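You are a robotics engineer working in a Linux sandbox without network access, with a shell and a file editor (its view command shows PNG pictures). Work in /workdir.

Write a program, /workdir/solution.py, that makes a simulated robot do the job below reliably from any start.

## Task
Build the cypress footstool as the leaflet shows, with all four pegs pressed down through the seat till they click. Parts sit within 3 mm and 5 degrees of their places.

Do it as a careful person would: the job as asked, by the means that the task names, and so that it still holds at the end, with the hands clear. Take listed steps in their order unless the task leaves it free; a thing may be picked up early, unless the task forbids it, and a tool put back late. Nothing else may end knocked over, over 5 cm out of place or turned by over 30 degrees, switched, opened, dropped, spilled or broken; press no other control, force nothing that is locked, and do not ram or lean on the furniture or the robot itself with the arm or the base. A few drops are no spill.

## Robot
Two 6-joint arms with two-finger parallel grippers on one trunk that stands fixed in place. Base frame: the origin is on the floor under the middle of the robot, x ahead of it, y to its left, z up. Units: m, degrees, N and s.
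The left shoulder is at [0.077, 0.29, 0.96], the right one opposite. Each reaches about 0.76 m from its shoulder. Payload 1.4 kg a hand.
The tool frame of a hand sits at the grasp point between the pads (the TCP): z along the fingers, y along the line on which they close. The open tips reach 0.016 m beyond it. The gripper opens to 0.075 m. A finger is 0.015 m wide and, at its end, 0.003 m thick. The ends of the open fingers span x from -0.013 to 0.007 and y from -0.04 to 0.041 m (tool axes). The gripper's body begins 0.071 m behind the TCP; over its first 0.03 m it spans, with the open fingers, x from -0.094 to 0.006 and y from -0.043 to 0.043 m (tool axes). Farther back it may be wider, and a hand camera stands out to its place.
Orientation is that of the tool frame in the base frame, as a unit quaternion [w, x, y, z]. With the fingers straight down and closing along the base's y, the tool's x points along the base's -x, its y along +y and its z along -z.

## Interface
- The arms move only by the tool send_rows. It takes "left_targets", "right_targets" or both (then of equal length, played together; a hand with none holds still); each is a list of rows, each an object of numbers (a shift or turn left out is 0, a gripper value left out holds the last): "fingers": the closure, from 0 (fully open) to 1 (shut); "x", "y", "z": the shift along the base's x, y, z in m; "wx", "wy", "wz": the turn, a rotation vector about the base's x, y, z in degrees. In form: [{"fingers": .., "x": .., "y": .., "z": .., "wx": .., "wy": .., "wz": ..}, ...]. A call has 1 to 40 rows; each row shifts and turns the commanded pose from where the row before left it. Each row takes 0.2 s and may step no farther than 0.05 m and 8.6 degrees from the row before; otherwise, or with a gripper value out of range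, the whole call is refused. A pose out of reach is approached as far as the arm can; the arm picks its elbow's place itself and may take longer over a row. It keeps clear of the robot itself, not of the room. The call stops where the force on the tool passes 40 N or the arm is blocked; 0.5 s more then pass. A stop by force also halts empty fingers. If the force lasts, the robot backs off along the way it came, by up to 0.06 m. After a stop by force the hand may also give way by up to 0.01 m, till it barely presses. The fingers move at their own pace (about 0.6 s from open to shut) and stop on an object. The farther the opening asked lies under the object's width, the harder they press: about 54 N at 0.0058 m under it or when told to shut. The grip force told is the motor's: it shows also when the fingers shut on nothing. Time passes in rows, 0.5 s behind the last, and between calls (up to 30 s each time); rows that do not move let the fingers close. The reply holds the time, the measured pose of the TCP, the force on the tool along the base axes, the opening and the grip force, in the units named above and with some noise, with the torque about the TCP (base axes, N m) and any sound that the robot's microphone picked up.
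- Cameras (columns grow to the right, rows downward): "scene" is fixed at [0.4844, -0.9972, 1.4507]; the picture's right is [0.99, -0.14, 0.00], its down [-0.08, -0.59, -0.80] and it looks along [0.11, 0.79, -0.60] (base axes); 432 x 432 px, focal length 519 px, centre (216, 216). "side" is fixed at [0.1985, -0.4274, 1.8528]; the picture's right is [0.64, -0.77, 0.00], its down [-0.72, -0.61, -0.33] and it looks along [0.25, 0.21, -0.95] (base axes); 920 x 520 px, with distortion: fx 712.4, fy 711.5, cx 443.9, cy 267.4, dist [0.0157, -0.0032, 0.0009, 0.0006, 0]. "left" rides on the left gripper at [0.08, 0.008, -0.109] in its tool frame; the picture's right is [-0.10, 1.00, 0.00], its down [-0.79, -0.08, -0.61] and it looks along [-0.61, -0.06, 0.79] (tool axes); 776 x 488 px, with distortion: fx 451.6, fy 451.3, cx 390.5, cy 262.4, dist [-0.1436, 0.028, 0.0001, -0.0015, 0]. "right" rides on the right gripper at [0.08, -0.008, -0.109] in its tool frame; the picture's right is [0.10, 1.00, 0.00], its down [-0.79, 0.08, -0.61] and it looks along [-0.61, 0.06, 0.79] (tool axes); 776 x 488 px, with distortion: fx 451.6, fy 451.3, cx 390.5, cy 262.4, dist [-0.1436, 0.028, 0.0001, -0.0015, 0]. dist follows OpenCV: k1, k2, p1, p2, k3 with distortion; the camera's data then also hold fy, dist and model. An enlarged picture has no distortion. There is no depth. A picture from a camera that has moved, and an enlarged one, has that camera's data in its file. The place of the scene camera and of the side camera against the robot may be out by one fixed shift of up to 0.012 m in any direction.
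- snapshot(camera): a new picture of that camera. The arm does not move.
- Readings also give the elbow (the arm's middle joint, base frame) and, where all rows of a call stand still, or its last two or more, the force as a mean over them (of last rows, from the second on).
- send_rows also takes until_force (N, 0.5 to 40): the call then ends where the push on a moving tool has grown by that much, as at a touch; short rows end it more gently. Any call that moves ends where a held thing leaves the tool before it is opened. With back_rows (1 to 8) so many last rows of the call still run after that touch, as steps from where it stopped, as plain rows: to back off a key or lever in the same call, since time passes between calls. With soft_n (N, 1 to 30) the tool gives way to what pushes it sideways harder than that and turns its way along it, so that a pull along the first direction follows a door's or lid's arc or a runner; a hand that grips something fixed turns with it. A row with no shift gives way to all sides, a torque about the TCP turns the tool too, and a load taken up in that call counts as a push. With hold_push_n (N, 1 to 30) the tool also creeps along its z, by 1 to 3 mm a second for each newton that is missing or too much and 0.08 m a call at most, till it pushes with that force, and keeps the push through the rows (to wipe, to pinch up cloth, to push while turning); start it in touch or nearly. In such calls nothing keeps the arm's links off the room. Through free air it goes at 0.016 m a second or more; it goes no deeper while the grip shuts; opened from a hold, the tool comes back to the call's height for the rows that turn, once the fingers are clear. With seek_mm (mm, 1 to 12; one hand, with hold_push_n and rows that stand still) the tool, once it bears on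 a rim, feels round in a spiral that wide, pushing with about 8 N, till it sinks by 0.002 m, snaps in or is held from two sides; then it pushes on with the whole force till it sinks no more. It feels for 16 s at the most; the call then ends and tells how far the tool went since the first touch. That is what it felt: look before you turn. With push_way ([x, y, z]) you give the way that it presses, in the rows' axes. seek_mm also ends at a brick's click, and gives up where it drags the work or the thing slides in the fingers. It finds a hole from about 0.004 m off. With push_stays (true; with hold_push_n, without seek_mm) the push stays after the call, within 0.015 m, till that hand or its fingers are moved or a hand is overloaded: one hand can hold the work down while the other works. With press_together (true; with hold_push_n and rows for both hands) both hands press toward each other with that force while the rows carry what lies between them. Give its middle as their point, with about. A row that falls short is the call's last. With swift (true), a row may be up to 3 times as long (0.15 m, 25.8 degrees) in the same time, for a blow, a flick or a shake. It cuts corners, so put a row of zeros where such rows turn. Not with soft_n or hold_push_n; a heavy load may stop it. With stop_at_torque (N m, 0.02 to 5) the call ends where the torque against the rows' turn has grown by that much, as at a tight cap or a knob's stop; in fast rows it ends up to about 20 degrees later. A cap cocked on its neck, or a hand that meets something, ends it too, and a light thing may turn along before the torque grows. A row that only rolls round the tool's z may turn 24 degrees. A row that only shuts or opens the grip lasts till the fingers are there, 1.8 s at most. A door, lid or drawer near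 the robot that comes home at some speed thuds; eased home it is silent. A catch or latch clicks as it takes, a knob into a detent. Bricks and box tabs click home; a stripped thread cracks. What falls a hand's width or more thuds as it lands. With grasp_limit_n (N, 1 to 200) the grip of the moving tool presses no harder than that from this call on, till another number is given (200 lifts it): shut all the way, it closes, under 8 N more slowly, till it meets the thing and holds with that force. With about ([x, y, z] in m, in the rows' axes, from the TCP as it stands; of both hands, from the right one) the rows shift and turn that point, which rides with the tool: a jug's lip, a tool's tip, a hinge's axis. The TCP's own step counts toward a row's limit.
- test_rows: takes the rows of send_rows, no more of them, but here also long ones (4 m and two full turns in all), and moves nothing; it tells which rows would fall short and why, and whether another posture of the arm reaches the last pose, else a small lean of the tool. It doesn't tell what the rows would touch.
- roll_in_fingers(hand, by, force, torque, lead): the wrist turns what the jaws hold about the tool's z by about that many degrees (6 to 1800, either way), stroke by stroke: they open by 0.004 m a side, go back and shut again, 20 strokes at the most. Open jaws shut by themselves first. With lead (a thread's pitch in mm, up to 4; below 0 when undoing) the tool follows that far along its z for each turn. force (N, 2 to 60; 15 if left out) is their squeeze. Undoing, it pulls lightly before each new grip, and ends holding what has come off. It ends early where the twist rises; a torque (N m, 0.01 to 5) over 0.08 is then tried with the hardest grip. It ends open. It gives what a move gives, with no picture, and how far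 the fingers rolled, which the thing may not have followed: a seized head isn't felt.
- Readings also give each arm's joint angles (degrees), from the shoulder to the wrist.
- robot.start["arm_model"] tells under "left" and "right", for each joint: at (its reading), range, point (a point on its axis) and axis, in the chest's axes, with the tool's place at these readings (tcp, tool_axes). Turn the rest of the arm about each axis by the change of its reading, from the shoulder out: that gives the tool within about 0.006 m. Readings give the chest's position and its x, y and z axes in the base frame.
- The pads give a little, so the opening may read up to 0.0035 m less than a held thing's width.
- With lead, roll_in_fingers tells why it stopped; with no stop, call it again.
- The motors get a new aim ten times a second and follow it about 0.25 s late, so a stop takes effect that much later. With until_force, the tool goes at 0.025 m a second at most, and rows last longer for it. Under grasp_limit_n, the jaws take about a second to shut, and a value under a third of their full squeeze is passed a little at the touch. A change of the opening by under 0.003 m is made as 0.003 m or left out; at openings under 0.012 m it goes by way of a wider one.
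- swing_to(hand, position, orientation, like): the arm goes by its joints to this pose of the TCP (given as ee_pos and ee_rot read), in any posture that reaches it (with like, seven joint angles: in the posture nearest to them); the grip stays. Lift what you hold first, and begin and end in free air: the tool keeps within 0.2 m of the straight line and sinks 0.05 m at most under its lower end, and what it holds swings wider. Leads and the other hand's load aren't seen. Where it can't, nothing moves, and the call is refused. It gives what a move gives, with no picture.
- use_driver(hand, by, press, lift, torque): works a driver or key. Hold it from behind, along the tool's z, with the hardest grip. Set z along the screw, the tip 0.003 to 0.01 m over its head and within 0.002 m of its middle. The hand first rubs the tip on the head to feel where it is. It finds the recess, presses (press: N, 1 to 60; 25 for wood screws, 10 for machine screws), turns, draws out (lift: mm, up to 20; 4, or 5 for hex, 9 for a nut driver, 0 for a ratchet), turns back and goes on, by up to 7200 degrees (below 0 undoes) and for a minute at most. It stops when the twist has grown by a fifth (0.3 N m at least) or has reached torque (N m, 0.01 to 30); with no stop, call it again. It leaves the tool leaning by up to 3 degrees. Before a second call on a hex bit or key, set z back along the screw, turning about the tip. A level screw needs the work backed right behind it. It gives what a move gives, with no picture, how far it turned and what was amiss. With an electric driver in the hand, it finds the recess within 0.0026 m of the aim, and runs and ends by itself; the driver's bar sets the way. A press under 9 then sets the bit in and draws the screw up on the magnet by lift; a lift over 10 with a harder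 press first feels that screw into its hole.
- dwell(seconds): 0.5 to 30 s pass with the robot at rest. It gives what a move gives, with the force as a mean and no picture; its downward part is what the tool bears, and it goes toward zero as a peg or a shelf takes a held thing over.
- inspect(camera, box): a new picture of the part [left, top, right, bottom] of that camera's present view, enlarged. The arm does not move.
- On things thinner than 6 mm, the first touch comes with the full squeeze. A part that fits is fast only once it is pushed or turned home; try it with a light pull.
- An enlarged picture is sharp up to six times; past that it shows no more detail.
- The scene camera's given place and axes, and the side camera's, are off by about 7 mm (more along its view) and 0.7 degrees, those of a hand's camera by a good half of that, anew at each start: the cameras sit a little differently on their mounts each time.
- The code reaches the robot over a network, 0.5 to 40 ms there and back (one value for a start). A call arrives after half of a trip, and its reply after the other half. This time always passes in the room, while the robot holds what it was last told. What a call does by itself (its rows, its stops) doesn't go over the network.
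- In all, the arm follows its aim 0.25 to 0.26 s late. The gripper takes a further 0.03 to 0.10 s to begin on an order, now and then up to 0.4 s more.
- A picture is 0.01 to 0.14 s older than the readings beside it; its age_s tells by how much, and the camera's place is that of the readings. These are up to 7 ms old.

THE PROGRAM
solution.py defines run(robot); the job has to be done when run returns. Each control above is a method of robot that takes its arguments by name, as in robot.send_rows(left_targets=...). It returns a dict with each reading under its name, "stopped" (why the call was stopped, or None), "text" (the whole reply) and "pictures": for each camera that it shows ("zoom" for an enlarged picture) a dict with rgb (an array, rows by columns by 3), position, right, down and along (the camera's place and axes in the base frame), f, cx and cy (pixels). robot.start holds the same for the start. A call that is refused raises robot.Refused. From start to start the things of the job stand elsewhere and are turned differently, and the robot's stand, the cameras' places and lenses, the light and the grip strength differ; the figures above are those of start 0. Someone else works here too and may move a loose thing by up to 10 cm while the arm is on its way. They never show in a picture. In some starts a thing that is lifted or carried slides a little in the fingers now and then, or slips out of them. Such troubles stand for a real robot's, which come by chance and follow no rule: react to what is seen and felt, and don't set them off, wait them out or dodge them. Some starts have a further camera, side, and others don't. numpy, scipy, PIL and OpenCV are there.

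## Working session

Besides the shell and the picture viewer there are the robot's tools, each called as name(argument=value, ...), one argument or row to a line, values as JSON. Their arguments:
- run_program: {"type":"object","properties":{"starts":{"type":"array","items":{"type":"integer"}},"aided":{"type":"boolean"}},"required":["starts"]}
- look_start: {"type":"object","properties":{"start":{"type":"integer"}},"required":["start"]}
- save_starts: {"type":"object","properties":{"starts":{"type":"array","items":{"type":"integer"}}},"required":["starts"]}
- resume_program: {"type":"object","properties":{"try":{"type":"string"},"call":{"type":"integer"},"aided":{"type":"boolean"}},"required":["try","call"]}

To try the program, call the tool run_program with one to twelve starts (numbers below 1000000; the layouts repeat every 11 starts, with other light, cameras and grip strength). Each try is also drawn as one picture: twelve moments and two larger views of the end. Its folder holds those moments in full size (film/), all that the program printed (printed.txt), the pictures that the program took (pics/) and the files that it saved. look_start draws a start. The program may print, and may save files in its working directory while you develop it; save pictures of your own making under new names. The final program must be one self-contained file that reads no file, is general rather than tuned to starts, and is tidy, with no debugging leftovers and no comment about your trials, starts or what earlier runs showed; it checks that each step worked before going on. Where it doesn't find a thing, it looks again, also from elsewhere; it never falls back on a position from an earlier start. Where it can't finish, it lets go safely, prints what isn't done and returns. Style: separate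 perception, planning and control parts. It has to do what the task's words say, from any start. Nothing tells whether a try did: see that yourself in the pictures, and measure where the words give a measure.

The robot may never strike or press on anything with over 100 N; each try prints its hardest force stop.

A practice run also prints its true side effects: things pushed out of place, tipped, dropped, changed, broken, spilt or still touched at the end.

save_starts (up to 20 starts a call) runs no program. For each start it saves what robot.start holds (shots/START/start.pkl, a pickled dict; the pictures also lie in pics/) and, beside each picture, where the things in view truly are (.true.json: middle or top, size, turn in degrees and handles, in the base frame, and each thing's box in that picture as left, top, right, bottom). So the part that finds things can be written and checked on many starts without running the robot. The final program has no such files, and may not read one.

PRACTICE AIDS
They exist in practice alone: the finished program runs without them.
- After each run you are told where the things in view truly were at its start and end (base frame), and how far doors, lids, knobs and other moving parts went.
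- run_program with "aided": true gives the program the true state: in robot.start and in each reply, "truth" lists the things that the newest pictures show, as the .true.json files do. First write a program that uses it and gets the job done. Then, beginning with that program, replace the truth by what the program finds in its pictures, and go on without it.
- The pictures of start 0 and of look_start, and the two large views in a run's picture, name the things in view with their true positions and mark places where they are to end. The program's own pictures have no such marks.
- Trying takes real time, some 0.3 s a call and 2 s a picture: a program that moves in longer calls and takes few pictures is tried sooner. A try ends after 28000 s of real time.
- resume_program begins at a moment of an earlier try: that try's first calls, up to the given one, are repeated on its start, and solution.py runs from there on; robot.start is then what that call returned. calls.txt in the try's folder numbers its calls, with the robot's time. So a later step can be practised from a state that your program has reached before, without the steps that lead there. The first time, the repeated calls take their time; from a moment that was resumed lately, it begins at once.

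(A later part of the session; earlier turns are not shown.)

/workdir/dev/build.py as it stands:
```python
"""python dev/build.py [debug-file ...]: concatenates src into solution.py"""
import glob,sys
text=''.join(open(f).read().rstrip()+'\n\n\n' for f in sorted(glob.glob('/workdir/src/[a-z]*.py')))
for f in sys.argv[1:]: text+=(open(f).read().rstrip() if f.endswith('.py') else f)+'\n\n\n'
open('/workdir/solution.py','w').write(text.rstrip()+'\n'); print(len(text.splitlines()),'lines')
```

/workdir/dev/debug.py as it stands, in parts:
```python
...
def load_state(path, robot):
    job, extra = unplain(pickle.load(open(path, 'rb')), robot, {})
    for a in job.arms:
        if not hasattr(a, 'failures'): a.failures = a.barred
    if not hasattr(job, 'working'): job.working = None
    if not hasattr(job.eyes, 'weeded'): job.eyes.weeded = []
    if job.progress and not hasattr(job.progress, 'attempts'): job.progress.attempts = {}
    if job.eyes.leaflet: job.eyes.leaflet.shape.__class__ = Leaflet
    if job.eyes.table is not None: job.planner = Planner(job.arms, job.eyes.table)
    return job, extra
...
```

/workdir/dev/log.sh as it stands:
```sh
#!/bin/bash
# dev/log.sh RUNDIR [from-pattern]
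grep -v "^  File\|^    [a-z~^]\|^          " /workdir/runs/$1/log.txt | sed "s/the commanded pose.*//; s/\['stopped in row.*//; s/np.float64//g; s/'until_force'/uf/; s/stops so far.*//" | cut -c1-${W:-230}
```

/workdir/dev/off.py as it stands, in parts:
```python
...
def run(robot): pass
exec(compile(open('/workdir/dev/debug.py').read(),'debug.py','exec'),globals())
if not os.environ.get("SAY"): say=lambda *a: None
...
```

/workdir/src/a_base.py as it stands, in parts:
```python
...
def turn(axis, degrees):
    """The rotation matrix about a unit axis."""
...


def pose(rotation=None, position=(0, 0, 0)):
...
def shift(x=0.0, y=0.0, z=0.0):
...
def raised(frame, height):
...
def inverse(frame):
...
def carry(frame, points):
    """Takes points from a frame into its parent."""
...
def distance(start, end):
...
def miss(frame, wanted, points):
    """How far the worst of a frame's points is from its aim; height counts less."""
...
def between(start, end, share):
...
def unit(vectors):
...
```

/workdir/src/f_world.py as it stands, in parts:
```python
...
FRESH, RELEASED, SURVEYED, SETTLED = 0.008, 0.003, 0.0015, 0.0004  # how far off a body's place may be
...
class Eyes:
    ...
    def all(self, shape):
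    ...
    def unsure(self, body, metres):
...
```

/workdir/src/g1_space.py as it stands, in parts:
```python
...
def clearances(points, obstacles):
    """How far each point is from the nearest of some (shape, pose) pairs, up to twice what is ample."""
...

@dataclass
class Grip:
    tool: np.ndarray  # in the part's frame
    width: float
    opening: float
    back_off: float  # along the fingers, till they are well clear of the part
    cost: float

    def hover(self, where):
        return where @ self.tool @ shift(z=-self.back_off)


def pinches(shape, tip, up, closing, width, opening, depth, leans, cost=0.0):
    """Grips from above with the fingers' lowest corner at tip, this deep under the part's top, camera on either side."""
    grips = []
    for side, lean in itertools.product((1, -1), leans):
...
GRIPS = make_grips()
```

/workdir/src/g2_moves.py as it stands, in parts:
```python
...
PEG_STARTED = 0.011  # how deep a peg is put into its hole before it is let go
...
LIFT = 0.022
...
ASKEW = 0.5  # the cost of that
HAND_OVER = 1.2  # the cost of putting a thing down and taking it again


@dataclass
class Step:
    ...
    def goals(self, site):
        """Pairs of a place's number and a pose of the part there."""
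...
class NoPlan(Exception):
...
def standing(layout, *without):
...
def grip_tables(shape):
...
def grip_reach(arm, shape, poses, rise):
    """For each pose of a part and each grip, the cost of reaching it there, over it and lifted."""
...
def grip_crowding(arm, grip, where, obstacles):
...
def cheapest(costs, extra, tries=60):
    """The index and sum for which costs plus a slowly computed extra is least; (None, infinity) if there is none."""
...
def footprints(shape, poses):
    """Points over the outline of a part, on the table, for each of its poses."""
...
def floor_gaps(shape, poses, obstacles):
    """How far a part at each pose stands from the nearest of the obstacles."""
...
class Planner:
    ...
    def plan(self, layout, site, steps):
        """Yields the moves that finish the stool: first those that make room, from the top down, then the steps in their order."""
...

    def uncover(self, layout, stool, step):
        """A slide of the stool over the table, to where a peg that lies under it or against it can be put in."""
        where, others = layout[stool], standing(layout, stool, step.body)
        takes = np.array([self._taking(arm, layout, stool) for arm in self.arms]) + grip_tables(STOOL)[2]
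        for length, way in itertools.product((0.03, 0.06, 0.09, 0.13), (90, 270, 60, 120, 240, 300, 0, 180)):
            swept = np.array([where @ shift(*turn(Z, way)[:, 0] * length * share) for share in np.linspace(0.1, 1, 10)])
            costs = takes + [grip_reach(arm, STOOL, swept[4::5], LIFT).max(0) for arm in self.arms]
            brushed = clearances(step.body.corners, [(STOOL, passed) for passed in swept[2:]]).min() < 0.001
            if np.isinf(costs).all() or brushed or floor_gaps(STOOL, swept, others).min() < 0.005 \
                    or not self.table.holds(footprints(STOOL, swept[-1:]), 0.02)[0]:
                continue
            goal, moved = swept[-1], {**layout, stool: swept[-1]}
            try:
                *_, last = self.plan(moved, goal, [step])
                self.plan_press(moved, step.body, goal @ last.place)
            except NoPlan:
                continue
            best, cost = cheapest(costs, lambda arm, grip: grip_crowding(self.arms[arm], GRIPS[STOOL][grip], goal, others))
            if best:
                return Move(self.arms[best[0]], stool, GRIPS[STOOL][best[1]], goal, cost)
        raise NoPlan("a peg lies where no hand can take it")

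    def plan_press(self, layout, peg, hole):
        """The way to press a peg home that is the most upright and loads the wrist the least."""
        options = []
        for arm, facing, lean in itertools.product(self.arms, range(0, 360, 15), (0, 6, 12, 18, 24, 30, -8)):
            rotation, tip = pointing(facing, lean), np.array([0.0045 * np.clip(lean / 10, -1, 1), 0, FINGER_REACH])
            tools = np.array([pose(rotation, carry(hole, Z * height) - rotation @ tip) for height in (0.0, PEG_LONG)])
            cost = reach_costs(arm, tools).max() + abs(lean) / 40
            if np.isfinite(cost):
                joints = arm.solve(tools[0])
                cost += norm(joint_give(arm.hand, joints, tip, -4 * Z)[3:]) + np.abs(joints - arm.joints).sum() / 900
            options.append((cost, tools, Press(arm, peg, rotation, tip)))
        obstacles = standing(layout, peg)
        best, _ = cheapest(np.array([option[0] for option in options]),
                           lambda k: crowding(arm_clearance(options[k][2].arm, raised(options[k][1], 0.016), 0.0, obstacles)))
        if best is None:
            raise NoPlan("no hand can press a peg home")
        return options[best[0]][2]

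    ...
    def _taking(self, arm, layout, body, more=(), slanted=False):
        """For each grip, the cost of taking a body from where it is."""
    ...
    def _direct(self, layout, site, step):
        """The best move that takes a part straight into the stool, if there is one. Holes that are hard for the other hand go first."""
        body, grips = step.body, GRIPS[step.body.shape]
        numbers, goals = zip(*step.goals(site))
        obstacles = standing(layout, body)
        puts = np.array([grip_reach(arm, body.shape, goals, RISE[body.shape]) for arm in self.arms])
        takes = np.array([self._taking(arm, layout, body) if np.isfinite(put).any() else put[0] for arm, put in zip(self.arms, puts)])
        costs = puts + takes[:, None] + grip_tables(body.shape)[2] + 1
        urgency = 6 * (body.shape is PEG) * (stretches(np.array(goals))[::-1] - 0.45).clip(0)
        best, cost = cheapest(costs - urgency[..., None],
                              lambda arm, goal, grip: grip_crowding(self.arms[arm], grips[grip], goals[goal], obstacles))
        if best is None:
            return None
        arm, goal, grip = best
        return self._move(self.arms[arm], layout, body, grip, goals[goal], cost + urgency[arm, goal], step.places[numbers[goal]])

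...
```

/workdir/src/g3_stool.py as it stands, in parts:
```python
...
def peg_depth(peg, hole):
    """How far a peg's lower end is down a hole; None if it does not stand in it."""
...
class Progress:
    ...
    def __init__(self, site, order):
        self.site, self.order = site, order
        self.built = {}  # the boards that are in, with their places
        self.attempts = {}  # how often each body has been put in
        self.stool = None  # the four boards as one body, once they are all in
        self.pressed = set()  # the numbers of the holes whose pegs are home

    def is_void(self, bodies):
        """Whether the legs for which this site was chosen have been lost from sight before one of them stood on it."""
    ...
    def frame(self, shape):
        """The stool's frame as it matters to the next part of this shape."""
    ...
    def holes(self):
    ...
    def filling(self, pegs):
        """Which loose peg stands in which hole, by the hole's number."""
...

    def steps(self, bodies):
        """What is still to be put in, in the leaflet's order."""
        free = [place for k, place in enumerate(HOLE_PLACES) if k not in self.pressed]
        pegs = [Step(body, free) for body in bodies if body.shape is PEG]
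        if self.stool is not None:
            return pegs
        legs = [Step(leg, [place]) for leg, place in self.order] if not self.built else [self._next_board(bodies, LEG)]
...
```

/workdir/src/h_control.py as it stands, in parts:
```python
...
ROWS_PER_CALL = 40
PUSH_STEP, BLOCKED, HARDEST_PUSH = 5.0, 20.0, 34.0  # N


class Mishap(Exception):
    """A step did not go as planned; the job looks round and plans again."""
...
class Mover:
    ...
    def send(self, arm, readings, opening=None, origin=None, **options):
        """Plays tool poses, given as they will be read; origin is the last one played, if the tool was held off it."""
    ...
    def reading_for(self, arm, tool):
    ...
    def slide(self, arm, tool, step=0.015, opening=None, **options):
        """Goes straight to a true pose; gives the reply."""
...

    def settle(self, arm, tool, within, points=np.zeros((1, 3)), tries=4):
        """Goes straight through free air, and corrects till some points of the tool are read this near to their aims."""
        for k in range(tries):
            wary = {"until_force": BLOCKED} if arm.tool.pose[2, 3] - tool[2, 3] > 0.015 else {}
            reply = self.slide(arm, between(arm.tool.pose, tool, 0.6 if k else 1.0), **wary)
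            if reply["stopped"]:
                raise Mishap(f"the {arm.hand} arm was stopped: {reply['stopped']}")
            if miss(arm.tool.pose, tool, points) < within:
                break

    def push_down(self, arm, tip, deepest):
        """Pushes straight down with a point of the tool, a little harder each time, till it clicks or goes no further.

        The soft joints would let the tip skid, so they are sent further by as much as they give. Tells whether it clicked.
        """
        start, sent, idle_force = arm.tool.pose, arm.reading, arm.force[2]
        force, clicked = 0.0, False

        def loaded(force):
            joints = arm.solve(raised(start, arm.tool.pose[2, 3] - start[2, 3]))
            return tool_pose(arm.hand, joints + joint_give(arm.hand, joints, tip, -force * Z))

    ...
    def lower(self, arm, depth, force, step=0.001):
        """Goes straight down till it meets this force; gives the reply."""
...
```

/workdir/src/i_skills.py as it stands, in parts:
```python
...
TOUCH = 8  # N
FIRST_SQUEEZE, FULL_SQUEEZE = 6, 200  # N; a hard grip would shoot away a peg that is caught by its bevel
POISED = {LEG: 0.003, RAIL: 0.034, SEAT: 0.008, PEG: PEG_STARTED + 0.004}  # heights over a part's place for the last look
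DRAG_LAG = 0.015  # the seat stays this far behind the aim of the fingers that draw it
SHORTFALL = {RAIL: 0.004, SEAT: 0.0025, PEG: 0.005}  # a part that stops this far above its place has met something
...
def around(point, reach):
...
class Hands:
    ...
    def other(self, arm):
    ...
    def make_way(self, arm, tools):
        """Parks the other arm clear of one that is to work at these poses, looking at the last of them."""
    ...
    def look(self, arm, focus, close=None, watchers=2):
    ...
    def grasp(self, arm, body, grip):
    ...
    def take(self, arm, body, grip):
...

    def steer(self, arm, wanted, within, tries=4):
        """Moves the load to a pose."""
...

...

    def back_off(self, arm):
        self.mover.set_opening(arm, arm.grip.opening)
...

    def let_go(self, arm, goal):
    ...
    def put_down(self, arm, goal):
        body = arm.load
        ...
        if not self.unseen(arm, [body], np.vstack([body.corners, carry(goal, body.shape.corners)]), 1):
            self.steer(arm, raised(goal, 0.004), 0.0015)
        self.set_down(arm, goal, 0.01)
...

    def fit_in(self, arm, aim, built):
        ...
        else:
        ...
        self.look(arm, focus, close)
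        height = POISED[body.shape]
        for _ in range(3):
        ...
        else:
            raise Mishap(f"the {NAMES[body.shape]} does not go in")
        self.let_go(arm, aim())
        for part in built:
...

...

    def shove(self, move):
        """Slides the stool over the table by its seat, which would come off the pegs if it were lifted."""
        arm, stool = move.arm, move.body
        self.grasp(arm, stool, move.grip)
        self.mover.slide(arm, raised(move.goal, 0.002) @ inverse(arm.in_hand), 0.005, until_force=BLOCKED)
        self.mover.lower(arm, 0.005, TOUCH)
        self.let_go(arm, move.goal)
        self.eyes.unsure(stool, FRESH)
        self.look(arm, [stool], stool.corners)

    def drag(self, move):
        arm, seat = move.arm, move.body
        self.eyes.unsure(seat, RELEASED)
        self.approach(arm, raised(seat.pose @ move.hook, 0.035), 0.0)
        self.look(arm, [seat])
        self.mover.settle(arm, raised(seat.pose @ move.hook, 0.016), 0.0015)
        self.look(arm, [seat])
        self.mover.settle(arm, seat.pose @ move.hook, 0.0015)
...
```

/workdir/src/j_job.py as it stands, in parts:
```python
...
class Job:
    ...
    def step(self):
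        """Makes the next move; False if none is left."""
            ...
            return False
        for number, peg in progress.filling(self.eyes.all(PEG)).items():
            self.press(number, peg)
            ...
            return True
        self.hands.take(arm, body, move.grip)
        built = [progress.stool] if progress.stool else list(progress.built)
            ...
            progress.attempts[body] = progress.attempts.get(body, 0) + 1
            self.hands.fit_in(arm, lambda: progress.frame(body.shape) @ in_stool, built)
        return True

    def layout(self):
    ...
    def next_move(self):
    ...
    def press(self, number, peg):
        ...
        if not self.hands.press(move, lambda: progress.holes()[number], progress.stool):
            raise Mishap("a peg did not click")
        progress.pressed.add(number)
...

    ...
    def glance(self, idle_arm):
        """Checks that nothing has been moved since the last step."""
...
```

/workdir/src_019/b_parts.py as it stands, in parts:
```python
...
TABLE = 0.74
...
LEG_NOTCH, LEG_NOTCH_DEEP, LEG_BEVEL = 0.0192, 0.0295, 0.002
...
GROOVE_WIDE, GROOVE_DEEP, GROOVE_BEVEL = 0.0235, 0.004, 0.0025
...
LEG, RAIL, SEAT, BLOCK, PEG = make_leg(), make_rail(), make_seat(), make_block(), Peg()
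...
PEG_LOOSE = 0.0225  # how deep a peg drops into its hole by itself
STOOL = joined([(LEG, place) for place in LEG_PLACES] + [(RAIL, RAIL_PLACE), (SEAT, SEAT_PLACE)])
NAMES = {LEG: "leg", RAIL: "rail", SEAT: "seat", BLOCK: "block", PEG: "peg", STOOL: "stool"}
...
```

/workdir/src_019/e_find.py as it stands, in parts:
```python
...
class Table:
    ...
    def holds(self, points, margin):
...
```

```bash
cd /workdir; cat > dev/fstat.py <<'E'
import re, glob, sys, numpy as np
out=[]
for d in sorted(glob.glob('/workdir/runs/016_start*')+glob.glob('/workdir/runs/019_start*')+glob.glob('/workdir/runs/021_start*')):
    ctx=None; seq=[]
    for l in open(d+'/log.txt'):
        if re.match(r'(fit_in|put_down|take|press|park|let_go|withdraw|drag|shove)',l):
            if ctx=='fit_in' and seq: out.append((d[-11:],seq))
            ctx=l.split()[0]; seq=[]
        m=re.match(r'\s+(\d+) \d+s ([lr]) n(\d+) cmd\[(.*?)\] .*got\[(.*?)\] F\[(.*?)\] w([\d.]+) g(\d+)(.*)',l)
        if m and 9<float(m[7])<12 or m and 37<float(m[7])<40:
            c,g,F=[np.array(m[k].split(),float) for k in (4,5,6)]
            if "'until_force': 8" in m[9]: seq.append('%s:%.0f/%.0f F%.0f%s'%(m[1],-c[2],g[2]-c[2],F[2],'S'*('STOP' in m[9])))
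n=0
for d,s in out:
    lags=[float(x.split('/')[1].split()[0]) for x in s]
    if len(s)!=2 or max(lags)>2.5: print(d,*s,sep=' | ')
    else: n+=1
print(n,'plain of',len(out))
E
python dev/fstat.py
```

```text
016_start33 | 176:8/3 F1 | 177:7/-0 F0
016_start33 | 316:10/5 F3 | 317:9/7 F5 | 327:10/2 F1 | 328:7/0 F0
016_start34 | 359:11/4 F2 | 360:8/-2 F0
016_start36 | 246:10/3 F0 | 247:7/-2 F-0
016_start36 | 376:9/4 F2 | 377:8/6 F4 | 393:11/4 F3 | 394:8/-4 F-1
016_start40 | 409:9/4 F4 | 410:8/7 F5 | 420:11/0 F0 | 421:4/-1 F0
016_start42 | 284:9/8 F4 | 285:12/-5 F1
016_start42 | 329:9/5 F5 | 330:9/7 F6 | 339:11/-0 F0 | 340:4/0 F0
016_start42 | 420:10/4 F4 | 421:8/-2 F1
016_start42 | 517:11/6 F3 | 518:10/-2 F0
016_start42 | 592:11/4 F2 | 593:8/-0 F0
019_start44 | 286:10/4 F1 | 287:8/-0 F0
019_start44 | 432:10/4 F3 | 433:9/6 F6 | 444:10/3 F1 | 445:7/-1 F0
019_start46 | 441:9/4 F1 | 442:8/-2 F-0
019_start47 | 231:9/3 F0 | 232:7/0 F1
019_start50 | 419:10/4 F1 | 420:8/-1 F0
019_start51 | 305:10/3 F0 | 306:8/-2 F2
019_start52 | 371:10/4 F2 | 372:8/-1 F0
019_start53 | 309:10/3 F2 | 310:7/-1 F0
019_start53 | 359:10/4 F2 | 360:8/1 F1
019_start54 | 291:10/4 F2 | 292:8/-1 F2
019_start55 | 254:10/4 F4 | 255:8/7 F5 | 271:10/6 F4 | 272:10/10 F-0S | 280:10/2 F0 | 281:6/-1 F1
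019_start55 | 334:9/4 F1 | 335:9/-2 F0
021_start56 | 427:8/6 F2 | 428:10/9 F6 | 444:10/1 F1 | 445:5/-1 F-0
021_start57 | 321:10/4 F4 | 322:8/8 F5 | 344:10/5 F2 | 345:9/-1 F2
021_start59 | 323:11/5 F3 | 324:9/8 F6 | 336:10/0 F1 | 337:4/0 F-1
021_start61 | 322:11/4 F3 | 323:8/6 F6 | 336:10/0 F2 | 337:5/0 F1
021_start64 | 372:10/4 F3 | 373:9/7 F4 | 384:9/2 F1 | 385:6/-1 F-0
021_start66 | 244:12/10 F16 | 245:14/11 F19
021_start66 | 307:11/7 F5 | 308:11/-4 F0
021_start66 | 359:11/3 F2 | 360:7/5 F3 | 367:11/-1 F-0 | 368:3/0 F0
101 plain of 132
```

```bash
cd /workdir; cat > dev/fstat.py <<'E'
import re, glob, sys, numpy as np
out=[]
for d in sorted(glob.glob('/workdir/runs/019_start*')+glob.glob('/workdir/runs/021_start*')):
    if d.endswith(('60','66')): continue
    ctx=None; seq=[]
    for l in open(d+'/log.txt'):
        m=re.match(r'\s+(\d+) \d+s ([lr]) n(\d+) cmd\[(.*?)\] .*got\[(.*?)\] F\[(.*?)\] w([\d.]+) g(\d+)(.*)',l)
        ok = m and "'until_force': 8" not in m[9] and 'grasp_limit' not in m[9] and int(m[3])<=3 and not (ctx=='press' and int(m[3])>2)
        if ok:
            c,g,F=[np.array(m[k].split(),float) for k in (4,5,6)]
            seq.append((int(m[1]),c[2],g[2]-c[2],F[2],float(m[7])))
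        else:
            if seq: out.append((d[-11:],ctx,np.array(seq)))
            seq=[]
        if re.match(r'(fit_in|put_down|take|press|park|let_go|withdraw|drag|shove)',l): ctx=l.split()[0]
lags=np.array([np.cumsum(s[:,2]).max() for _,_,s in out]); print(len(lags), np.percentile(lags,[50,90,95,99]).round(1))
for d,ctx,s in out:
    cum=np.cumsum(s[:,2])
    if cum.max()>4.5: print(d[4:],ctx,int(s[0,0]),'w%.0f'%s[0,4],*['%.0f/%.0f'%(a,b) for a,b in zip(cum,s[:,3])])
E
python dev/fstat.py
```

```text
1887 [0.1 1.5 1.9 3.2]
start44 take 412 w32 4/11 6/15 8/17 10/19
start46 press 260 w0 3/6 4/10 5/9 6/12
start53 fit_in 56 w21 5/5 8/9 9/9 11/10
start61 press 348 w0 3/13 4/14 6/15 7/16
start61 press 401 w0 2/11 3/11 4/12 5/16
```

```bash
cd /workdir; rm -rf src_021; cp -r src src_021; dev/ed <<'E'
sub('h_', '''PUSH_STEP, BLOCKED, HARDEST_PUSH = 5.0, 20.0, 34.0  # N
''', '''PUSH_STEP, BLOCKED, HARDEST_PUSH = 5.0, 20.0, 34.0  # N
HELD_UP = 0.0045  # a tool that stays this far above where it is sent rests on something
''')
cut('h_', '    def settle(', '    def push_down(', '''    def settle(self, arm, tool, within, points=np.zeros((1, 3)), tries=4):
        """Goes straight through free air, and corrects till some points of the tool are read this near to their aims.

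        Gives False, and takes its push back, if the tool comes to rest on something.
        """
        lag = 0.0
        for k in range(tries):
            aim = between(arm.tool.pose, tool, 0.6 if k else 1.0)
            wary = {"until_force": BLOCKED} if arm.tool.pose[2, 3] - tool[2, 3] > 0.015 else {}
            reply = self.slide(arm, aim, **wary)
            if reply["stopped"]:
                raise Mishap(f"the {arm.hand} arm was stopped: {reply['stopped']}")
            lag += arm.tool.pose[2, 3] - aim[2, 3]
            if lag > HELD_UP:
                self.slide(arm, raised(arm.tool.pose, lag))
                return False
            if miss(arm.tool.pose, tool, points) < within:
                break
        return True

''')
sub('i_', '''POISED = {LEG: 0.003, RAIL: 0.034, SEAT: 0.008, PEG: PEG_STARTED + 0.004}  # heights over a part's place for the last look
''', '''ENTRY = {LEG: 0.0, RAIL: LEG_NOTCH_DEEP, SEAT: GROOVE_DEEP, PEG: PEG_STARTED}  # how far over its place a part can first touch
POISE = 0.004  # the gap under a part at the last look
''')
cut('i_', '    def steer(', '    def back_off(', '''    def steer(self, arm, touching, gap, within, tries=4):
        """Holds the load a gap over a pose at which it would touch. If it touches sooner, it hangs lower than it seemed to."""
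        for _ in range(3):
            tool, corners = raised(touching, gap) @ inverse(arm.in_hand), carry(arm.in_hand, arm.load.shape.corners)
            if self.mover.settle(arm, tool, within, corners, tries):
                return
            arm.in_hand = inverse(arm.tool.pose) @ raised(arm.load.pose, min(touching[2, 3] - arm.load.pose[2, 3], -0.001))
        raise Mishap(f"the {NAMES[arm.load.shape]} is caught on something")

    def line_up(self, arm, entry, focus, close):
        """Poises the load over the pose that entry gives, looking and correcting till it is seen there."""
        for _ in range(4):
            self.steer(arm, entry(), POISE, 0.001)
            self.eyes.unsure(arm.load, SURVEYED)
            self.look(arm, focus, close)
            if miss(arm.load.pose, raised(entry(), POISE), arm.load.shape.corners) < 0.002:
                return
        raise Mishap(f"the {NAMES[arm.load.shape]} could not be lined up")

    def set_down(self, arm, goal, beyond=0.004):
        """Lowers the load till it rests; gives the height that it then has over its goal."""
        drop = arm.load.pose[2, 3] - goal[2, 3]
        stopped = drop > 0.008 and self.mover.lower(arm, drop - 0.004, TOUCH, 0.002)["stopped"]
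        if not stopped and arm.force[2] < TOUCH:
            self.mover.lower(arm, arm.load.pose[2, 3] - goal[2, 3] + beyond, TOUCH)
        return arm.load.pose[2, 3] - goal[2, 3]

''')
sub('i_', 'self.steer(arm, raised(goal, 0.004), 0.0015)', 'self.steer(arm, goal, POISE, 0.0015)')
cut('i_', '        height = POISED[body.shape]', '        else:\n            raise Mishap(f"the {NAMES[body.shape]} does not go in")', '''
        def entry():
            return raised(aim(), ENTRY[body.shape])

        for _ in range(3):
            self.line_up(arm, entry, focus, close)
            if body.shape is LEG:
                self.steer(arm, entry(), 0.001, 0.0006, 12)
                break
            self.steer(arm, entry(), POISE - 0.001, 0.0007, 10)
            if self.set_down(arm, aim(), 0.0 if body.shape is PEG else 0.004) < SHORTFALL[body.shape]:
                break
            self.mover.settle(arm, raised(arm.tool.pose, entry()[2, 3] + POISE - body.pose[2, 3]), 0.003)
''')
cut('i_', '    def shove(', '    def drag(', '''    def shove(self, move):
        """Slides the stool over the table by its seat, which would come off the pegs if it were lifted."""
        arm, stool = move.arm, move.body
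        riders = {peg: inverse(stool.pose) @ peg.pose for peg in self.eyes.all(PEG) if peg.floor != TABLE}
        self.grasp(arm, stool, move.grip)
        for start, goal in zip([stool.pose, *move.goals], move.goals):
            ahead = shift(*DRAG_LAG * unit((goal - start)[:3, 3]) + 0.002 * Z)
            self.mover.slide(arm, ahead @ goal @ inverse(arm.in_hand), 0.005, until_force=BLOCKED)
        self.mover.lower(arm, 0.005, TOUCH)
        self.let_go(arm, goal)
        self.eyes.unsure(stool, FRESH)
        self.look(arm, [stool], stool.corners)
        for peg, place in riders.items():
            peg.pose = stool.pose @ place
            self.eyes.unsure(peg, RELEASED)

''')
sub('g2', '''@dataclass
class Press:''', '''@dataclass
class Shove:
    """One arm grips the stool by its seat and slides it through some poses."""

    arm: Arm
    body: Body
    grip: Grip
    goals: list

    def tools(self):
        return [self.grip.hover(self.body.pose), self.goals[-1] @ self.grip.tool]


@dataclass
class Press:''')
cut('g2', '    def uncover(', '    def plan_press(', '''    def uncover(self, layout, stool, step):
        """A slide of the stool over the table, to where a peg that lies under it or against it can be put in."""
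        where, others = layout[stool], standing(layout, stool, step.body)
        for length, way in itertools.product((0.03, 0.06, 0.09, 0.13), (90, 270, 60, 120, 240, 300, 0, 180)):
            swept = np.array([where @ shift(*turn(Z, way)[:, 0] * length * share) for share in np.linspace(0.1, 1, 10)])
            brushed = clearances(step.body.corners, [(STOOL, passed) for passed in swept[2:]]).min() < 0.001
            if brushed or floor_gaps(STOOL, swept, others).min() < 0.005 or not self.table.holds(footprints(STOOL, swept[-1:]), 0.02)[0]:
                continue
            goal, moved = swept[-1], {**layout, stool: swept[-1]}
            try:
                shove = self._shove(layout, stool, [goal])
                *_, last = self.plan(moved, goal, [step])
                self.plan_press(moved, step.body, goal @ last.place)
                return shove
            except NoPlan:
                continue
        raise NoPlan("a peg lies where no hand can take it")

    def jiggle(self, layout, stool):
        """A slide of the seat to and fro along its grooves, so that a peg finds the hole of a leg that has stayed behind."""
        return self._shove(layout, stool, [layout[stool] @ shift(y=side * JIGGLE) for side in (1, -1, 0)])

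    def _shove(self, layout, stool, goals):
        costs = np.array([self._taking(arm, layout, stool) + grip_reach(arm, STOOL, goals, LIFT).max(0) for arm in self.arms])
        best, _ = cheapest(costs + grip_tables(STOOL)[2],
                           lambda arm, grip: grip_crowding(self.arms[arm], GRIPS[STOOL][grip], goals[-1], standing(layout, stool)))
        if best is None:
            raise NoPlan("no hand can slide the stool")
        return Shove(self.arms[best[0]], stool, GRIPS[STOOL][best[1]], goals)

''')
sub('g2', '''HAND_OVER = 1.2  # the cost of putting a thing down and taking it again
''', '''HAND_OVER = 1.2  # the cost of putting a thing down and taking it again
JIGGLE = 0.012  # more than the rail lets a leg slide along its groove
''')
sub('g2', '''        costs = puts + takes[:, None] + grip_tables(body.shape)[2] + 1
''', '''        about_turns = [metres < 0.05 and degrees > 170 for metres, degrees in (distance(layout[body], goal) for goal in goals)]
        costs = puts + takes[:, None] + grip_tables(body.shape)[2] + 1 + np.c_[about_turns]
''')
sub('g3', '''        self.pressed = set()  # the numbers of the holes whose pegs are home
''', '''        self.pressed = set()  # the numbers of the holes whose pegs are home
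        self.balked = None  # the number of the hole whose peg has just failed to click
''')
sub('g3', '''    def steps(self, bodies):''', '''    def is_barred(self, number, peg):
        """Whether a peg that would not click stands on top of a leg that can still slide along its groove."""
        pinned = any(k // 2 == number // 2 for k in self.pressed)
        return self.balked == number and not pinned and peg_depth(peg, self.holes()[number]) < PEG_LOOSE - 0.001

    def steps(self, bodies):''')
cut('j_', '        for number, peg in progress.filling(', '        self.hands.take(arm, body, move.grip)', '''        number, peg = next(iter(progress.filling(self.eyes.all(PEG)).items()), (None, None))
        if peg and not progress.is_barred(number, peg):
            self.press(number, peg)
            return True
        progress.balked = None
        move = self.planner.jiggle(self.layout(), progress.stool) if peg else self.next_move()
        self.hands.make_way(move.arm, move.tools())
        if not surveyed:
            self.glance(self.hands.other(move.arm))
        self.working = move.arm
        {Move: self.transfer, Drag: self.hands.drag, Shove: self.hands.shove}[type(move)](move)
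        return True

    def transfer(self, move):
        progress, arm, body = self.progress, move.arm, move.body
''')
sub('j_', '''progress.frame(body.shape) @ in_stool, built)
        return True
''', '''progress.frame(body.shape) @ in_stool, built)
''')
sub('j_', '''            raise Mishap("a peg did not click")''', '''            progress.balked = number
            raise Mishap("a peg did not click")''')
sub('dev/debug.py', "    if job.eyes.leaflet:", "    if job.progress and not hasattr(job.progress, 'balked'): job.progress.balked = globals().get('BALKED')\n    if job.eyes.leaflet:")
E
sed -n 45,85p src/j_job.py; ls runs/021_start66/ck | grep move | tr '\n' ' '; ls runs/021_start61/ck | grep move | tr '\n' ' '
```

```text
        elif self.working is not None:
            self.working.failures.append(self.working.joints)
        if self.troubles > MOST_TROUBLES or self.dead_ends > 2:
            raise Stuck(str(trouble))

    def step(self):
        """Makes the next move; False if none is left."""
        surveyed, self.working = self.unsettled, None
        if self.unsettled:
            self.recover()
        self.review()
        progress = self.progress
        if len(progress.pressed) == len(HOLE_PLACES):
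            return False
        number, peg = next(iter(progress.filling(self.eyes.all(PEG)).items()), (None, None))
        if peg and not progress.is_barred(number, peg):
            self.press(number, peg)
            return True
        progress.balked = None
        move = self.planner.jiggle(self.layout(), progress.stool) if peg else self.next_move()
        self.hands.make_way(move.arm, move.tools())
        if not surveyed:
            self.glance(self.hands.other(move.arm))
        self.working = move.arm
        {Move: self.transfer, Drag: self.hands.drag, Shove: self.hands.shove}[type(move)](move)
        return True

    def transfer(self, move):
        progress, arm, body = self.progress, move.arm, move.body
        self.hands.take(arm, body, move.grip)
        built = [progress.stool] if progress.stool else list(progress.built)
        if move.place is None or not built:
            self.hands.put_down(arm, move.goal)
        else:
            in_stool = inverse(progress.site) @ move.goal
            progress.attempts[body] = progress.attempts.get(body, 0) + 1
            self.hands.fit_in(arm, lambda: progress.frame(body.shape) @ in_stool, built)

    def layout(self):
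        return {body: body.pose for body in self.eyes.solids()}

move0.pkl move130.pkl move163.pkl move194.pkl move212.pkl move262.pkl move29.pkl move313.pkl move327.pkl move373.pkl move394.pkl move423.pkl move456.pkl move489.pkl move519.pkl move54.pkl move549.pkl move595.pkl move638.pkl move666.pkl move697.pkl move743.pkl move99.pkl move0.pkl move127.pkl move160.pkl move193.pkl move227.pkl move244.pkl move26.pkl move276.pkl move292.pkl move342.pkl move360.pkl move387.pkl move415.pkl move441.pkl move468.pkl move491.pkl move50.pkl move511.pkl move541.pkl move557.pkl move93.pkl 
```

```bash
cd /workdir; python dev/build.py dev/debug.py "RESUME='/workdir/runs/021_start66/ck/move394.pkl'" "BALKED=2" "LAST_TROUBLE=6" "LAST_CALL=650" && python -c "import solution"; sed -n 392,396p runs/021_start66/calls.txt | cut -c1-150
```

```text
3169 lines
392 548.1 s snapshot
393 548.3 s inspect
394 548.4 s inspect
395 550.7 s send_rows
396 552.7 s send_rows
```

resume_program(
  try="021_start66",
  call=394,
)

```text
start 66: the program ran to its end; ended at 767 s after 170 calls; force stops 0; side effects: none; picture: runs/025_start66/film.png
truly, at the start (base frame, m): footstool leg middle [0.507, -0.158, 0.806], turned -99.0 degrees; footstool leg middle [0.439, -0.446, 0.806], turned -51.0 degrees; footstool rail middle [0.505, -0.261, 0.762], turned -29.0 degrees; footstool seat middle [0.512, 0.029, 0.751], turned 97.0 degrees; cherry peg middle [0.489, 0.239, 0.746], turned -110.0 degrees; cherry peg middle [0.348, -0.292, 0.746], turned 176.0 degrees; cherry peg middle [0.38, 0.189, 0.746], turned -16.0 degrees; cherry peg middle [0.313, -0.385, 0.746], turned -15.0 degrees
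truly, at the end (base frame, m): footstool leg middle [0.519, -0.422, 0.806], turned -92.0 degrees; footstool leg middle [0.525, -0.252, 0.806], turned -92.0 degrees; footstool rail middle [0.521, -0.337, 0.845], turned 88.0 degrees; footstool seat middle [0.522, -0.337, 0.879], turned -92.0 degrees; cherry peg middle [0.479, -0.25, 0.871], turned -63.0 degrees; cherry peg middle [0.571, -0.253, 0.871], turned 102.0 degrees; cherry peg middle [0.473, -0.42, 0.871], turned -145.0 degrees; cherry peg middle [0.565, -0.423, 0.871], turned -17.0 degrees
Looking again: a peg did not click.
Looking again: the peg is not where it was expected.
The stool is built, and all four pegs have clicked home.
calls 564 clock 766.8
```

```bash
cd /workdir; W=170 dev/log.sh 025_start66 | grep -vE "^(park|withdraw|survey|== step)" | sed -n '4,34p'; W=170 dev/log.sh 025_start66 | grep -E "^(= site|!!|shove|press|take)"
```

```text
 look 401 iclr 1.0s B 0.91/202 P 0.78/9 P 0.89/46 S 0.91/465 tool l[-0.1 -0.7 0.6] 0.2 s[3 3 3] r[-0.1 -0.3 -0.6] 0.3 s[3 2 3]
= site [517.6 -348.6 740.0] y87.9 t0.0 built 4 {2: 19.1} {0, 1} 
   402 559s l n6 cmd[-21.0 -77.7 2.5] 32.8d got[-20.6 -75.4 3.2] F[-0 -0 0] w75.1 g0    
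shove  
   403 562s r n13 cmd[290.1 -48.3 -72.2] 67.3d got[289.8 -48.0 -71.2] F[-3 0 -1] w54.8 g0    
 look 405 rl 0.5s S 0.84/783 d[-0.5 -1.3 -0.0] 0.7 tool l[0.2 1.2 0.0] 0.2 s[2 3 3] r[1.5 0.2 0.6] 0.6 s[3 4 4]
   406 564s r n1 cmd[-1.7 -2.0 -4.1] 0.3d got[-1.4 -1.8 -4.9] F[1 -1 1] w54.8 g0    
   407 566s r n3 cmd[-0.8 -0.2 -34.1] 0.6d got[-1.5 0.5 -34.0] F[2 0 1] w54.8 g0 {uf: 20.0}   
 look 408 r 0.2s S 0.95/150 d[-0.0 0.7 0.0] 0.2 tool r[-0.6 -0.9 -0.4] 0.2 s[2 3 3]
   409 566s r n1 cmd[1.7 0.9 -4.6] 0.2d got[1.8 0.4 -3.9] F[-2 0 -0] w54.8 g0    
   410 569s r n1 cmd[0.0 0.0 0.0] 0.0d got[0.3 0.3 -0.4] F[-2 -0 0] w35.9 g6 {'grasp_limit_n': 6}   
   411 570s r n1 cmd[0.0 0.0 0.0] 0.0d got[-0.1 -0.2 0.3] F[2 0 4] w35.9 g53 {'grasp_limit_n': 200}   
   412 572s r n6 cmd[28.0 0.6 2.2] 0.5d got[15.4 -0.5 2.1] F[-5 -0 -0] w35.9 g53 {uf: 20.0}   
   413 574s r n10 cmd[-42.2 1.8 -0.2] 2.7d got[-19.5 2.3 2.9] F[3 1 6] w35.9 g54 {uf: 20.0}   
   414 576s r n5 cmd[20.1 -2.1 -2.9] 5.1d got[13.7 -2.4 -5.1] F[-2 0 0] w35.9 g53 {uf: 20.0}   
   415 577s r n5 cmd[-0.1 -0.0 -5.0] 0.0d got[1.6 -0.5 -0.8] F[-1 1 6] w35.9 g53 {uf: 8}   
let_go right  
   416 579s r n1 cmd[0.0 0.0 0.0] 0.0d got[-0.5 0.5 -0.7] F[1 -1 1] w54.8 g0    
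   417 580s r n4 cmd[1.1 0.1 40.0] 0.0d got[-3.1 1.0 34.9] F[-1 0 0] w54.8 g0    
 look 420 rlc 0.7s S 0.89/1107 d[4.4 2.0 0.0] 0.1 p 0.00/20 tool l[-0.2 0.5 -0.1] 0.1 s[1 1 1] r[2.1 -0.1 0.3] 0.4 s[3 4 4]
= site [529.6 -347.9 740.0] y87.7 t0.0 built 4 {2: 19.1} {0, 1} 
   421 582s l n3 cmd[-1.1 -4.9 -0.9] 7.8d got[-2.0 -6.2 0.3] F[-0 -0 1] w75.1 g0    
press   stool [529.6 -347.9 740.0] y-92.3 t0.0 
   422 585s r n11 cmd[51.2 81.4 28.8] 48.8d got[49.5 81.1 30.2] F[-3 -1 -0] w0.0 g40    
 look 423 r 0.3s S 0.98/76 d[0.1 0.5 -0.0] 0.0 tool r[-0.5 -0.5 -0.2] 0.3 s[3 4 5]
   424 587s r n4 cmd[3.2 1.1 -18.8] 0.5d got[4.1 0.8 -19.4] F[2 -2 0] w0.0 g40 {uf: 20.0}   
 look 425 r 0.3s S 0.97/81 tool r[-0.1 -0.1 -1.1] 0.1 s[1 2 2]
   426 588s r n1 cmd[-0.8 0.3 -0.3] 0.6d got[-0.1 0.4 -1.3] F[3 0 -0] w0.0 g40    
   427 590s r n4 cmd[-1.8 -0.4 -2.6] 0.6d got[-1.7 0.1 -2.4] F[-1 0 0] w0.0 g40    
   428 591s r n4 cmd[-0.9 -0.2 -3.6] 0.3d got[-0.5 -0.8 -2.1] F[-1 0 1] w0.0 g40    
   429 592s r n4 cmd[-0.6 -0.1 -2.8] 0.2d got[-0.4 0.2 -2.0] F[1 0 4] w0.0 g40    
= site [517.6 -348.6 740.0] y87.9 t0.0 built 4 {2: 19.1} {0, 1} 
shove  
= site [529.6 -347.9 740.0] y87.7 t0.0 built 4 {2: 19.1} {0, 1} 
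press   stool [529.6 -347.9 740.0] y-92.3 t0.0 
!! TROUBLE at 439 a peg did not click < press
= site [529.7 -347.8 740.0] y87.7 t0.0 built 4 {2: 36.3} {0, 1} 
press   stool [529.7 -347.8 740.0] y-92.3 t0.0 
= site [529.8 -347.9 740.0] y87.7 t0.0 built 4  {0, 1, 2} 
take left peg [497.4 228.1 746.0] y-89.9 t90.0  
!! TROUBLE at 471 the peg is not where it was expected < transfer take grasp look
= site [529.7 -347.3 740.0] y87.8 t0.0 built 4  {0, 1, 2} 
take left peg [525.4 317.3 746.0] y-168.2 t90.0  
= site [529.7 -347.3 740.0] y87.8 t0.0 built 4  {0, 1, 2} 
take right peg [530.9 151.1 746.0] y-121.2 t90.0  
= site [529.8 -347.6 740.0] y87.6 t0.0 built 4 {3: 23.8} {0, 1, 2} 
press   stool [529.8 -347.6 740.0] y-92.4 t0.0 
= site [529.6 -347.5 740.0] y87.6 t0.0 built 4  {0, 1, 2, 3} 
```

```bash
cd /workdir; W=170 dev/log.sh 025_start66 | grep -vE "^(park|withdraw|survey|== step)" | sed -n '35,43p;50,66p'
```

```text
   430 594s r n5 cmd[-1.9 -0.4 -4.5] 0.6d got[-1.0 0.8 -3.1] F[0 -0 4] w0.0 g40    
   431 595s r n4 cmd[-0.4 -0.1 -3.5] 0.1d got[-0.1 -0.2 -3.4] F[-1 -0 5] w0.0 g39    
   432 597s r n5 cmd[-0.9 -0.2 -4.4] 0.3d got[-0.4 0.9 -1.5] F[-0 0 8] w0.0 g40    
   433 598s r n5 cmd[-2.0 -0.4 -4.0] 0.6d got[-0.2 -0.3 -1.9] F[-1 0 10] w0.0 g40    
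   434 600s r n5 cmd[-2.0 -0.4 -4.4] 0.6d got[-0.6 0.5 -1.8] F[-2 -1 10] w0.0 g40    
   435 602s r n7 cmd[10.3 2.2 11.6] 3.4d got[3.2 0.0 1.5] F[-0 -0 -0] w0.0 g40    
   436 604s r n7 cmd[1.2 -1.4 32.5] 0.6d got[3.9 -1.5 32.4] F[-2 0 -1] w0.0 g40    
 look 439 rcl 0.7s P 1.00/25 d[-1.1 0.9 -13.2] 1.2 S 0.91/486 tool r[-0.3 -0.4 0.7] 0.2 s[2 4 4]
!! TROUBLE at 439 a peg did not click < press
press   stool [529.7 -347.8 740.0] y-92.3 t0.0 
   448 618s r n13 cmd[346.9 34.0 -67.3] 9.4d got[344.6 31.2 -65.7] F[-2 -0 -1] w0.0 g39    
 look 449 r 0.3s S 0.98/78 tool r[0.2 -2.1 -0.9] 0.2 s[3 5 5]
   450 620s r n2 cmd[2.2 5.1 -18.1] 0.9d got[1.5 5.2 -19.6] F[2 0 2] w0.0 g39 {uf: 20.0}   
 look 451 r 0.2s S 0.97/86 tool r[-0.4 -0.9 -0.6] 0.3 s[2 2 3]
   452 621s r n1 cmd[1.0 0.5 -0.1] 0.1d got[1.2 1.2 1.2] F[-1 0 -1] w0.0 g39    
   453 622s r n1 cmd[-0.2 -0.4 -0.8] 0.1d got[0.0 0.1 -0.6] F[-1 -0 0] w0.0 g39    
   454 622s r n1 cmd[-0.2 -0.5 -0.4] 0.1d got[0.3 0.0 -0.3] F[-1 0 -0] w0.0 g39    
   455 623s r n1 cmd[-0.3 -0.5 -0.2] 0.2d got[0.0 -0.3 -0.8] F[1 0 2] w0.0 g39    
   456 625s r n4 cmd[-2.2 -0.3 -2.7] 0.7d got[0.0 -1.9 -0.2] F[1 0 4] w0.0 g39    
   457 626s r n4 cmd[-2.2 -0.4 -2.9] 0.7d got[0.0 0.5 -0.5] F[-2 -1 2] w0.0 g39    
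   458 627s r n4 cmd[0.5 0.0 0.2] 0.2d got[0.1 -1.0 0.0] F[-3 1 3] w0.0 g39    
   459 629s r n4 cmd[-0.4 -0.1 -0.5] 0.1d got[0.1 0.1 -0.5] F[1 1 8] w0.0 g40    
   460 630s r n4 cmd[-2.2 -0.4 -3.1] 0.7d got[-0.4 0.7 -0.4] F[-1 -0 6] w0.0 g39    
   461 631s r n4 cmd[-0.3 -0.1 -0.7] 0.1d got[0.7 0.2 -0.4] F[-0 -0 9] w0.0 g39    
   462 633s r n4 cmd[-2.2 -0.4 -3.0] 0.7d got[-0.2 -0.8 -1.2] F[-2 0 9] w0.0 g39    
   463 634s r n4 cmd[-0.4 -0.1 -1.6] 0.1d got[-0.4 1.0 -1.6] F[1 -0 10] w0.0 g40   heard: snap ['heard']
```

```bash
cd /workdir; grep -n "slide(" src/*.py | cut -c1-170; dev/ed <<'E'
cut('h_', '    def slide(', '    def settle(', '''    def slide(self, arm, tools, step=0.015, **options):
        """Goes straight to a true pose, or through several; gives the reply."""
        stops, readings = [self.reading_for(arm, tool) for tool in np.reshape(tools, (-1, 4, 4))], []
        for start, goal in zip([arm.reading, *stops], stops):
            length, angle = distance(start, goal)
            count = math.ceil(max(length / step, angle / 5, 1))
            readings += [between(start, goal, (k + 1) / count) for k in range(count)]
        return self.send(arm, readings, **options)

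''')
cut('i_', '        for start, goal in zip([stool.pose', '    def drag(', '''        ends = [shift(*DRAG_LAG * unit((goal - start)[:3, 3])) @ goal for start, goal in zip([stool.pose, *move.goals], move.goals)]
        self.mover.slide(arm, raised(ends + move.goals[-1:], 0.002) @ inverse(arm.in_hand), 0.005, until_force=BLOCKED)
        self.mover.lower(arm, 0.005, TOUCH)
        self.let_go(arm, move.goals[-1])
        self.eyes.unsure(stool, FRESH)
        self.look(arm, [stool], stool.corners)
        for peg, place in riders.items():
            peg.pose = stool.pose @ place
            self.eyes.unsure(peg, FRESH)
            self.look(arm, [stool, peg], around(peg.middle, 0.055))

''')
sub('g2', 'for side in (1, -1, 0)])', 'for side in (1, -1)])')
E
python dev/build.py dev/debug.py "RESUME='/workdir/runs/021_start61/ck/move360.pkl'" "BALKED=1" "LAST_TROUBLE=4" "LAST_CALL=420" && python -c "import solution"
```

```text
src/h_control.py:86:    def slide(self, arm, tool, step=0.015, opening=None, **options):
src/h_control.py:102:            reply = self.slide(arm, aim, **wary)
src/h_control.py:107:                self.slide(arm, raised(arm.tool.pose, lag))
src/h_control.py:146:        return self.slide(arm, raised(arm.tool.pose, -depth), step, until_force=force)
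src/i_skills.py:159:                self.mover.slide(arm, goal)
src/i_skills.py:237:            self.mover.slide(arm, ahead @ goal @ inverse(arm.in_hand), 0.005, until_force=BLOCKED)
src/i_skills.py:255:        self.mover.slide(arm, shift(*pull + DRAG_LAG * unit(pull)) @ arm.tool.pose, 0.008)
3171 lines
```

resume_program(
  try="021_start61",
  call=360,
)

```text
start 61: the program ran to its end; ended at 542 s after 68 calls; force stops 0; side effects: none; picture: runs/026_start61/film.png
truly, at the start (base frame, m): footstool leg middle [0.576, 0.153, 0.806], turned -79.0 degrees; footstool leg middle [0.576, -0.06, 0.806], turned -80.0 degrees; footstool rail middle [0.491, -0.221, 0.762], turned -167.0 degrees; footstool seat middle [0.619, 0.396, 0.751], turned 137.0 degrees; cherry peg middle [0.437, 0.272, 0.746], turned 163.0 degrees; cherry peg middle [0.356, 0.081, 0.746], turned 122.0 degrees; cherry peg middle [0.435, 0.494, 0.746], turned 144.0 degrees; cherry peg middle [0.421, 0.375, 0.746], turned -106.0 degrees
truly, at the end (base frame, m): footstool leg middle [0.48, 0.105, 0.806], turned -105.0 degrees; footstool leg middle [0.437, -0.06, 0.806], turned -104.0 degrees; footstool rail middle [0.458, 0.022, 0.845], turned -105.0 degrees; footstool seat middle [0.459, 0.022, 0.879], turned 75.0 degrees; cherry peg middle [0.393, -0.049, 0.871], turned -119.0 degrees; cherry peg middle [0.436, 0.117, 0.871], turned 58.0 degrees; cherry peg middle [0.425, 0.236, 0.746], turned 129.0 degrees
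calls 428 clock 541.8
```

```bash
cd /workdir; W=170 dev/log.sh 026_start61 | grep -vE "^(park|withdraw|survey|== step)" | sed -n '5,6p;15,48p'
```

```text
= site [459.8 25.5 740.0] y74.9 t0.0 built 4 {1: 19.8} {2, 3} 
   368 466s l n6 cmd[-23.6 -76.3 1.2] 27.0d got[-23.9 -74.5 0.2] F[0 0 1] w75.0 g0    
   377 476s r n1 cmd[-0.7 -0.2 0.4] 0.1d got[-1.7 -0.7 -1.1] F[2 0 -0] w55.0 g0    
   378 476s r n1 cmd[0.3 0.2 1.0] 0.1d got[0.5 -0.4 0.8] F[2 1 -1] w55.0 g0    
   379 478s r n1 cmd[0.0 0.0 0.0] 0.0d got[0.6 0.8 1.8] F[2 2 1] w36.0 g11 {'grasp_limit_n': 6}   
   380 479s r n1 cmd[0.0 0.0 0.0] 0.0d got[0.1 0.0 -0.2] F[-0 0 -1] w35.7 g56 {'grasp_limit_n': 200}   
   381 484s r n24 cmd[10.6 -1.2 2.2] 0.2d got[8.0 -0.6 0.4] F[-0 1 3] w35.7 g56 {uf: 20.0}   
   382 486s r n6 cmd[0.0 0.0 -5.0] 0.0d got[0.4 -0.8 -1.3] F[-4 -2 4] w35.7 g56 {uf: 8}   
let_go right  
   383 487s r n1 cmd[0.0 0.0 0.0] 0.0d got[0.5 -0.5 -1.8] F[0 0 -0] w54.9 g0    
   384 488s r n3 cmd[-4.2 -15.5 39.9] 0.1d got[-2.3 -15.0 39.3] F[-3 -2 -0] w54.9 g0    
 look 387 rli 0.7s p 0.00/54 S 0.87/1271 d[-2.1 3.4 -0.0] 0.5 tool l[-0.8 -0.2 -0.2] 0.3 s[1 1 0] r[-0.9 2.9 -0.1] 0.1 s[3 3 4]
 look 390 rli 0.7s P 0.89/46 d[3.2 -3.0 -4.1] 3.1 S 0.83/669 d[-0.1 -0.7 -0.0] 0.1 tool l[-0.0 0.7 -0.1] 0.1 s[0 0 0] r[0.4 -0.4 0.4] 0.1 s[0 1 0]
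= site [466.2 25.5 740.0] y76.0 t0.1 built 4 {1: 24.0} {2, 3} 
   391 492s l n3 cmd[1.1 -1.8 2.6] 5.7d got[2.0 -2.8 3.1] F[-0 -0 -0] w75.0 g0    
press   stool [466.2 25.5 740.0] y76.0 t0.1 
   392 494s r n10 cmd[-64.4 -48.6 16.5] 18.3d got[-66.5 -48.8 16.8] F[1 -1 1] w0.0 g42    
 look 393 r 0.6s S 0.74/327 d[0.6 0.5 0.0] 0.1 tool r[0.8 0.0 -0.5] 0.5 s[3 3 4]
   394 496s r n2 cmd[2.6 1.6 -16.1] 0.3d got[3.4 2.5 -15.5] F[-1 -1 0] w0.0 g43 {uf: 20.0}   
   395 497s r n1 cmd[-0.4 -0.5 -0.4] 0.2d got[0.5 -0.3 -0.5] F[-1 -1 1] w0.0 g43    
   396 498s r n1 cmd[-0.7 -0.3 -0.1] 0.1d got[-1.6 -0.9 -0.6] F[1 2 1] w0.0 g42    
 look 397 r 0.8s S 0.71/323 tool r[-0.0 0.6 -0.3] 0.1 s[2 2 2]
   398 499s r n1 cmd[0.4 -0.3 -1.3] 0.2d got[0.2 -0.4 -1.3] F[0 1 1] w0.0 g43    
   399 501s r n4 cmd[-0.6 -0.7 -3.0] 0.5d got[-0.4 -0.4 -1.9] F[-1 -1 2] w0.0 g42    
   400 502s r n4 cmd[-0.4 -0.4 -3.9] 0.3d got[-0.2 -0.5 -1.4] F[0 1 6] w0.0 g43    
   401 503s r n4 cmd[-0.5 -0.5 -3.7] 0.4d got[0.2 0.2 -4.4] F[-1 -0 4] w0.0 g42    
   402 505s r n4 cmd[0.4 0.4 -2.8] 0.3d got[-1.3 0.4 -2.3] F[-1 0 9] w0.0 g42    
   403 506s r n5 cmd[-0.7 -0.7 -5.2] 0.5d got[0.0 0.0 -2.4] F[-1 0 12] w0.0 g43    
   404 508s r n5 cmd[-0.6 -0.6 -4.8] 0.4d got[-0.7 0.0 -5.1] F[0 0 13] w0.0 g42   heard: snap ['heard']
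   405 509s r n5 cmd[-0.1 -0.1 -5.2] 0.0d got[-0.1 0.1 -1.1] F[-1 1 19] w0.0 g42    
   406 511s r n6 cmd[2.9 2.8 9.8] 1.7d got[0.5 0.5 2.0] F[-3 -0 5] w0.0 g42    
   407 512s r n3 cmd[2.3 -0.1 31.5] 0.5d got[4.9 1.0 28.2] F[2 1 -0] w0.0 g42    
= site [466.8 26.0 740.0] y76.1 t0.0 built 4  {1, 2, 3} 
   408 517s r n10 cmd[-173.3 -242.7 62.1] 31.1d got[-169.9 -244.7 61.9] F[-0 0 -2] w75.0 g0    
 look 410 ir 0.7s B 0.91/85 P 0.56/10 S 0.87/402 d[-0.6 0.1 0.0] 0.3 tool r[-0.5 1.8 -1.3] 0.6 s[3 2 3]
take left peg [425.4 378.8 746.0] y126.7 t90.0  
```

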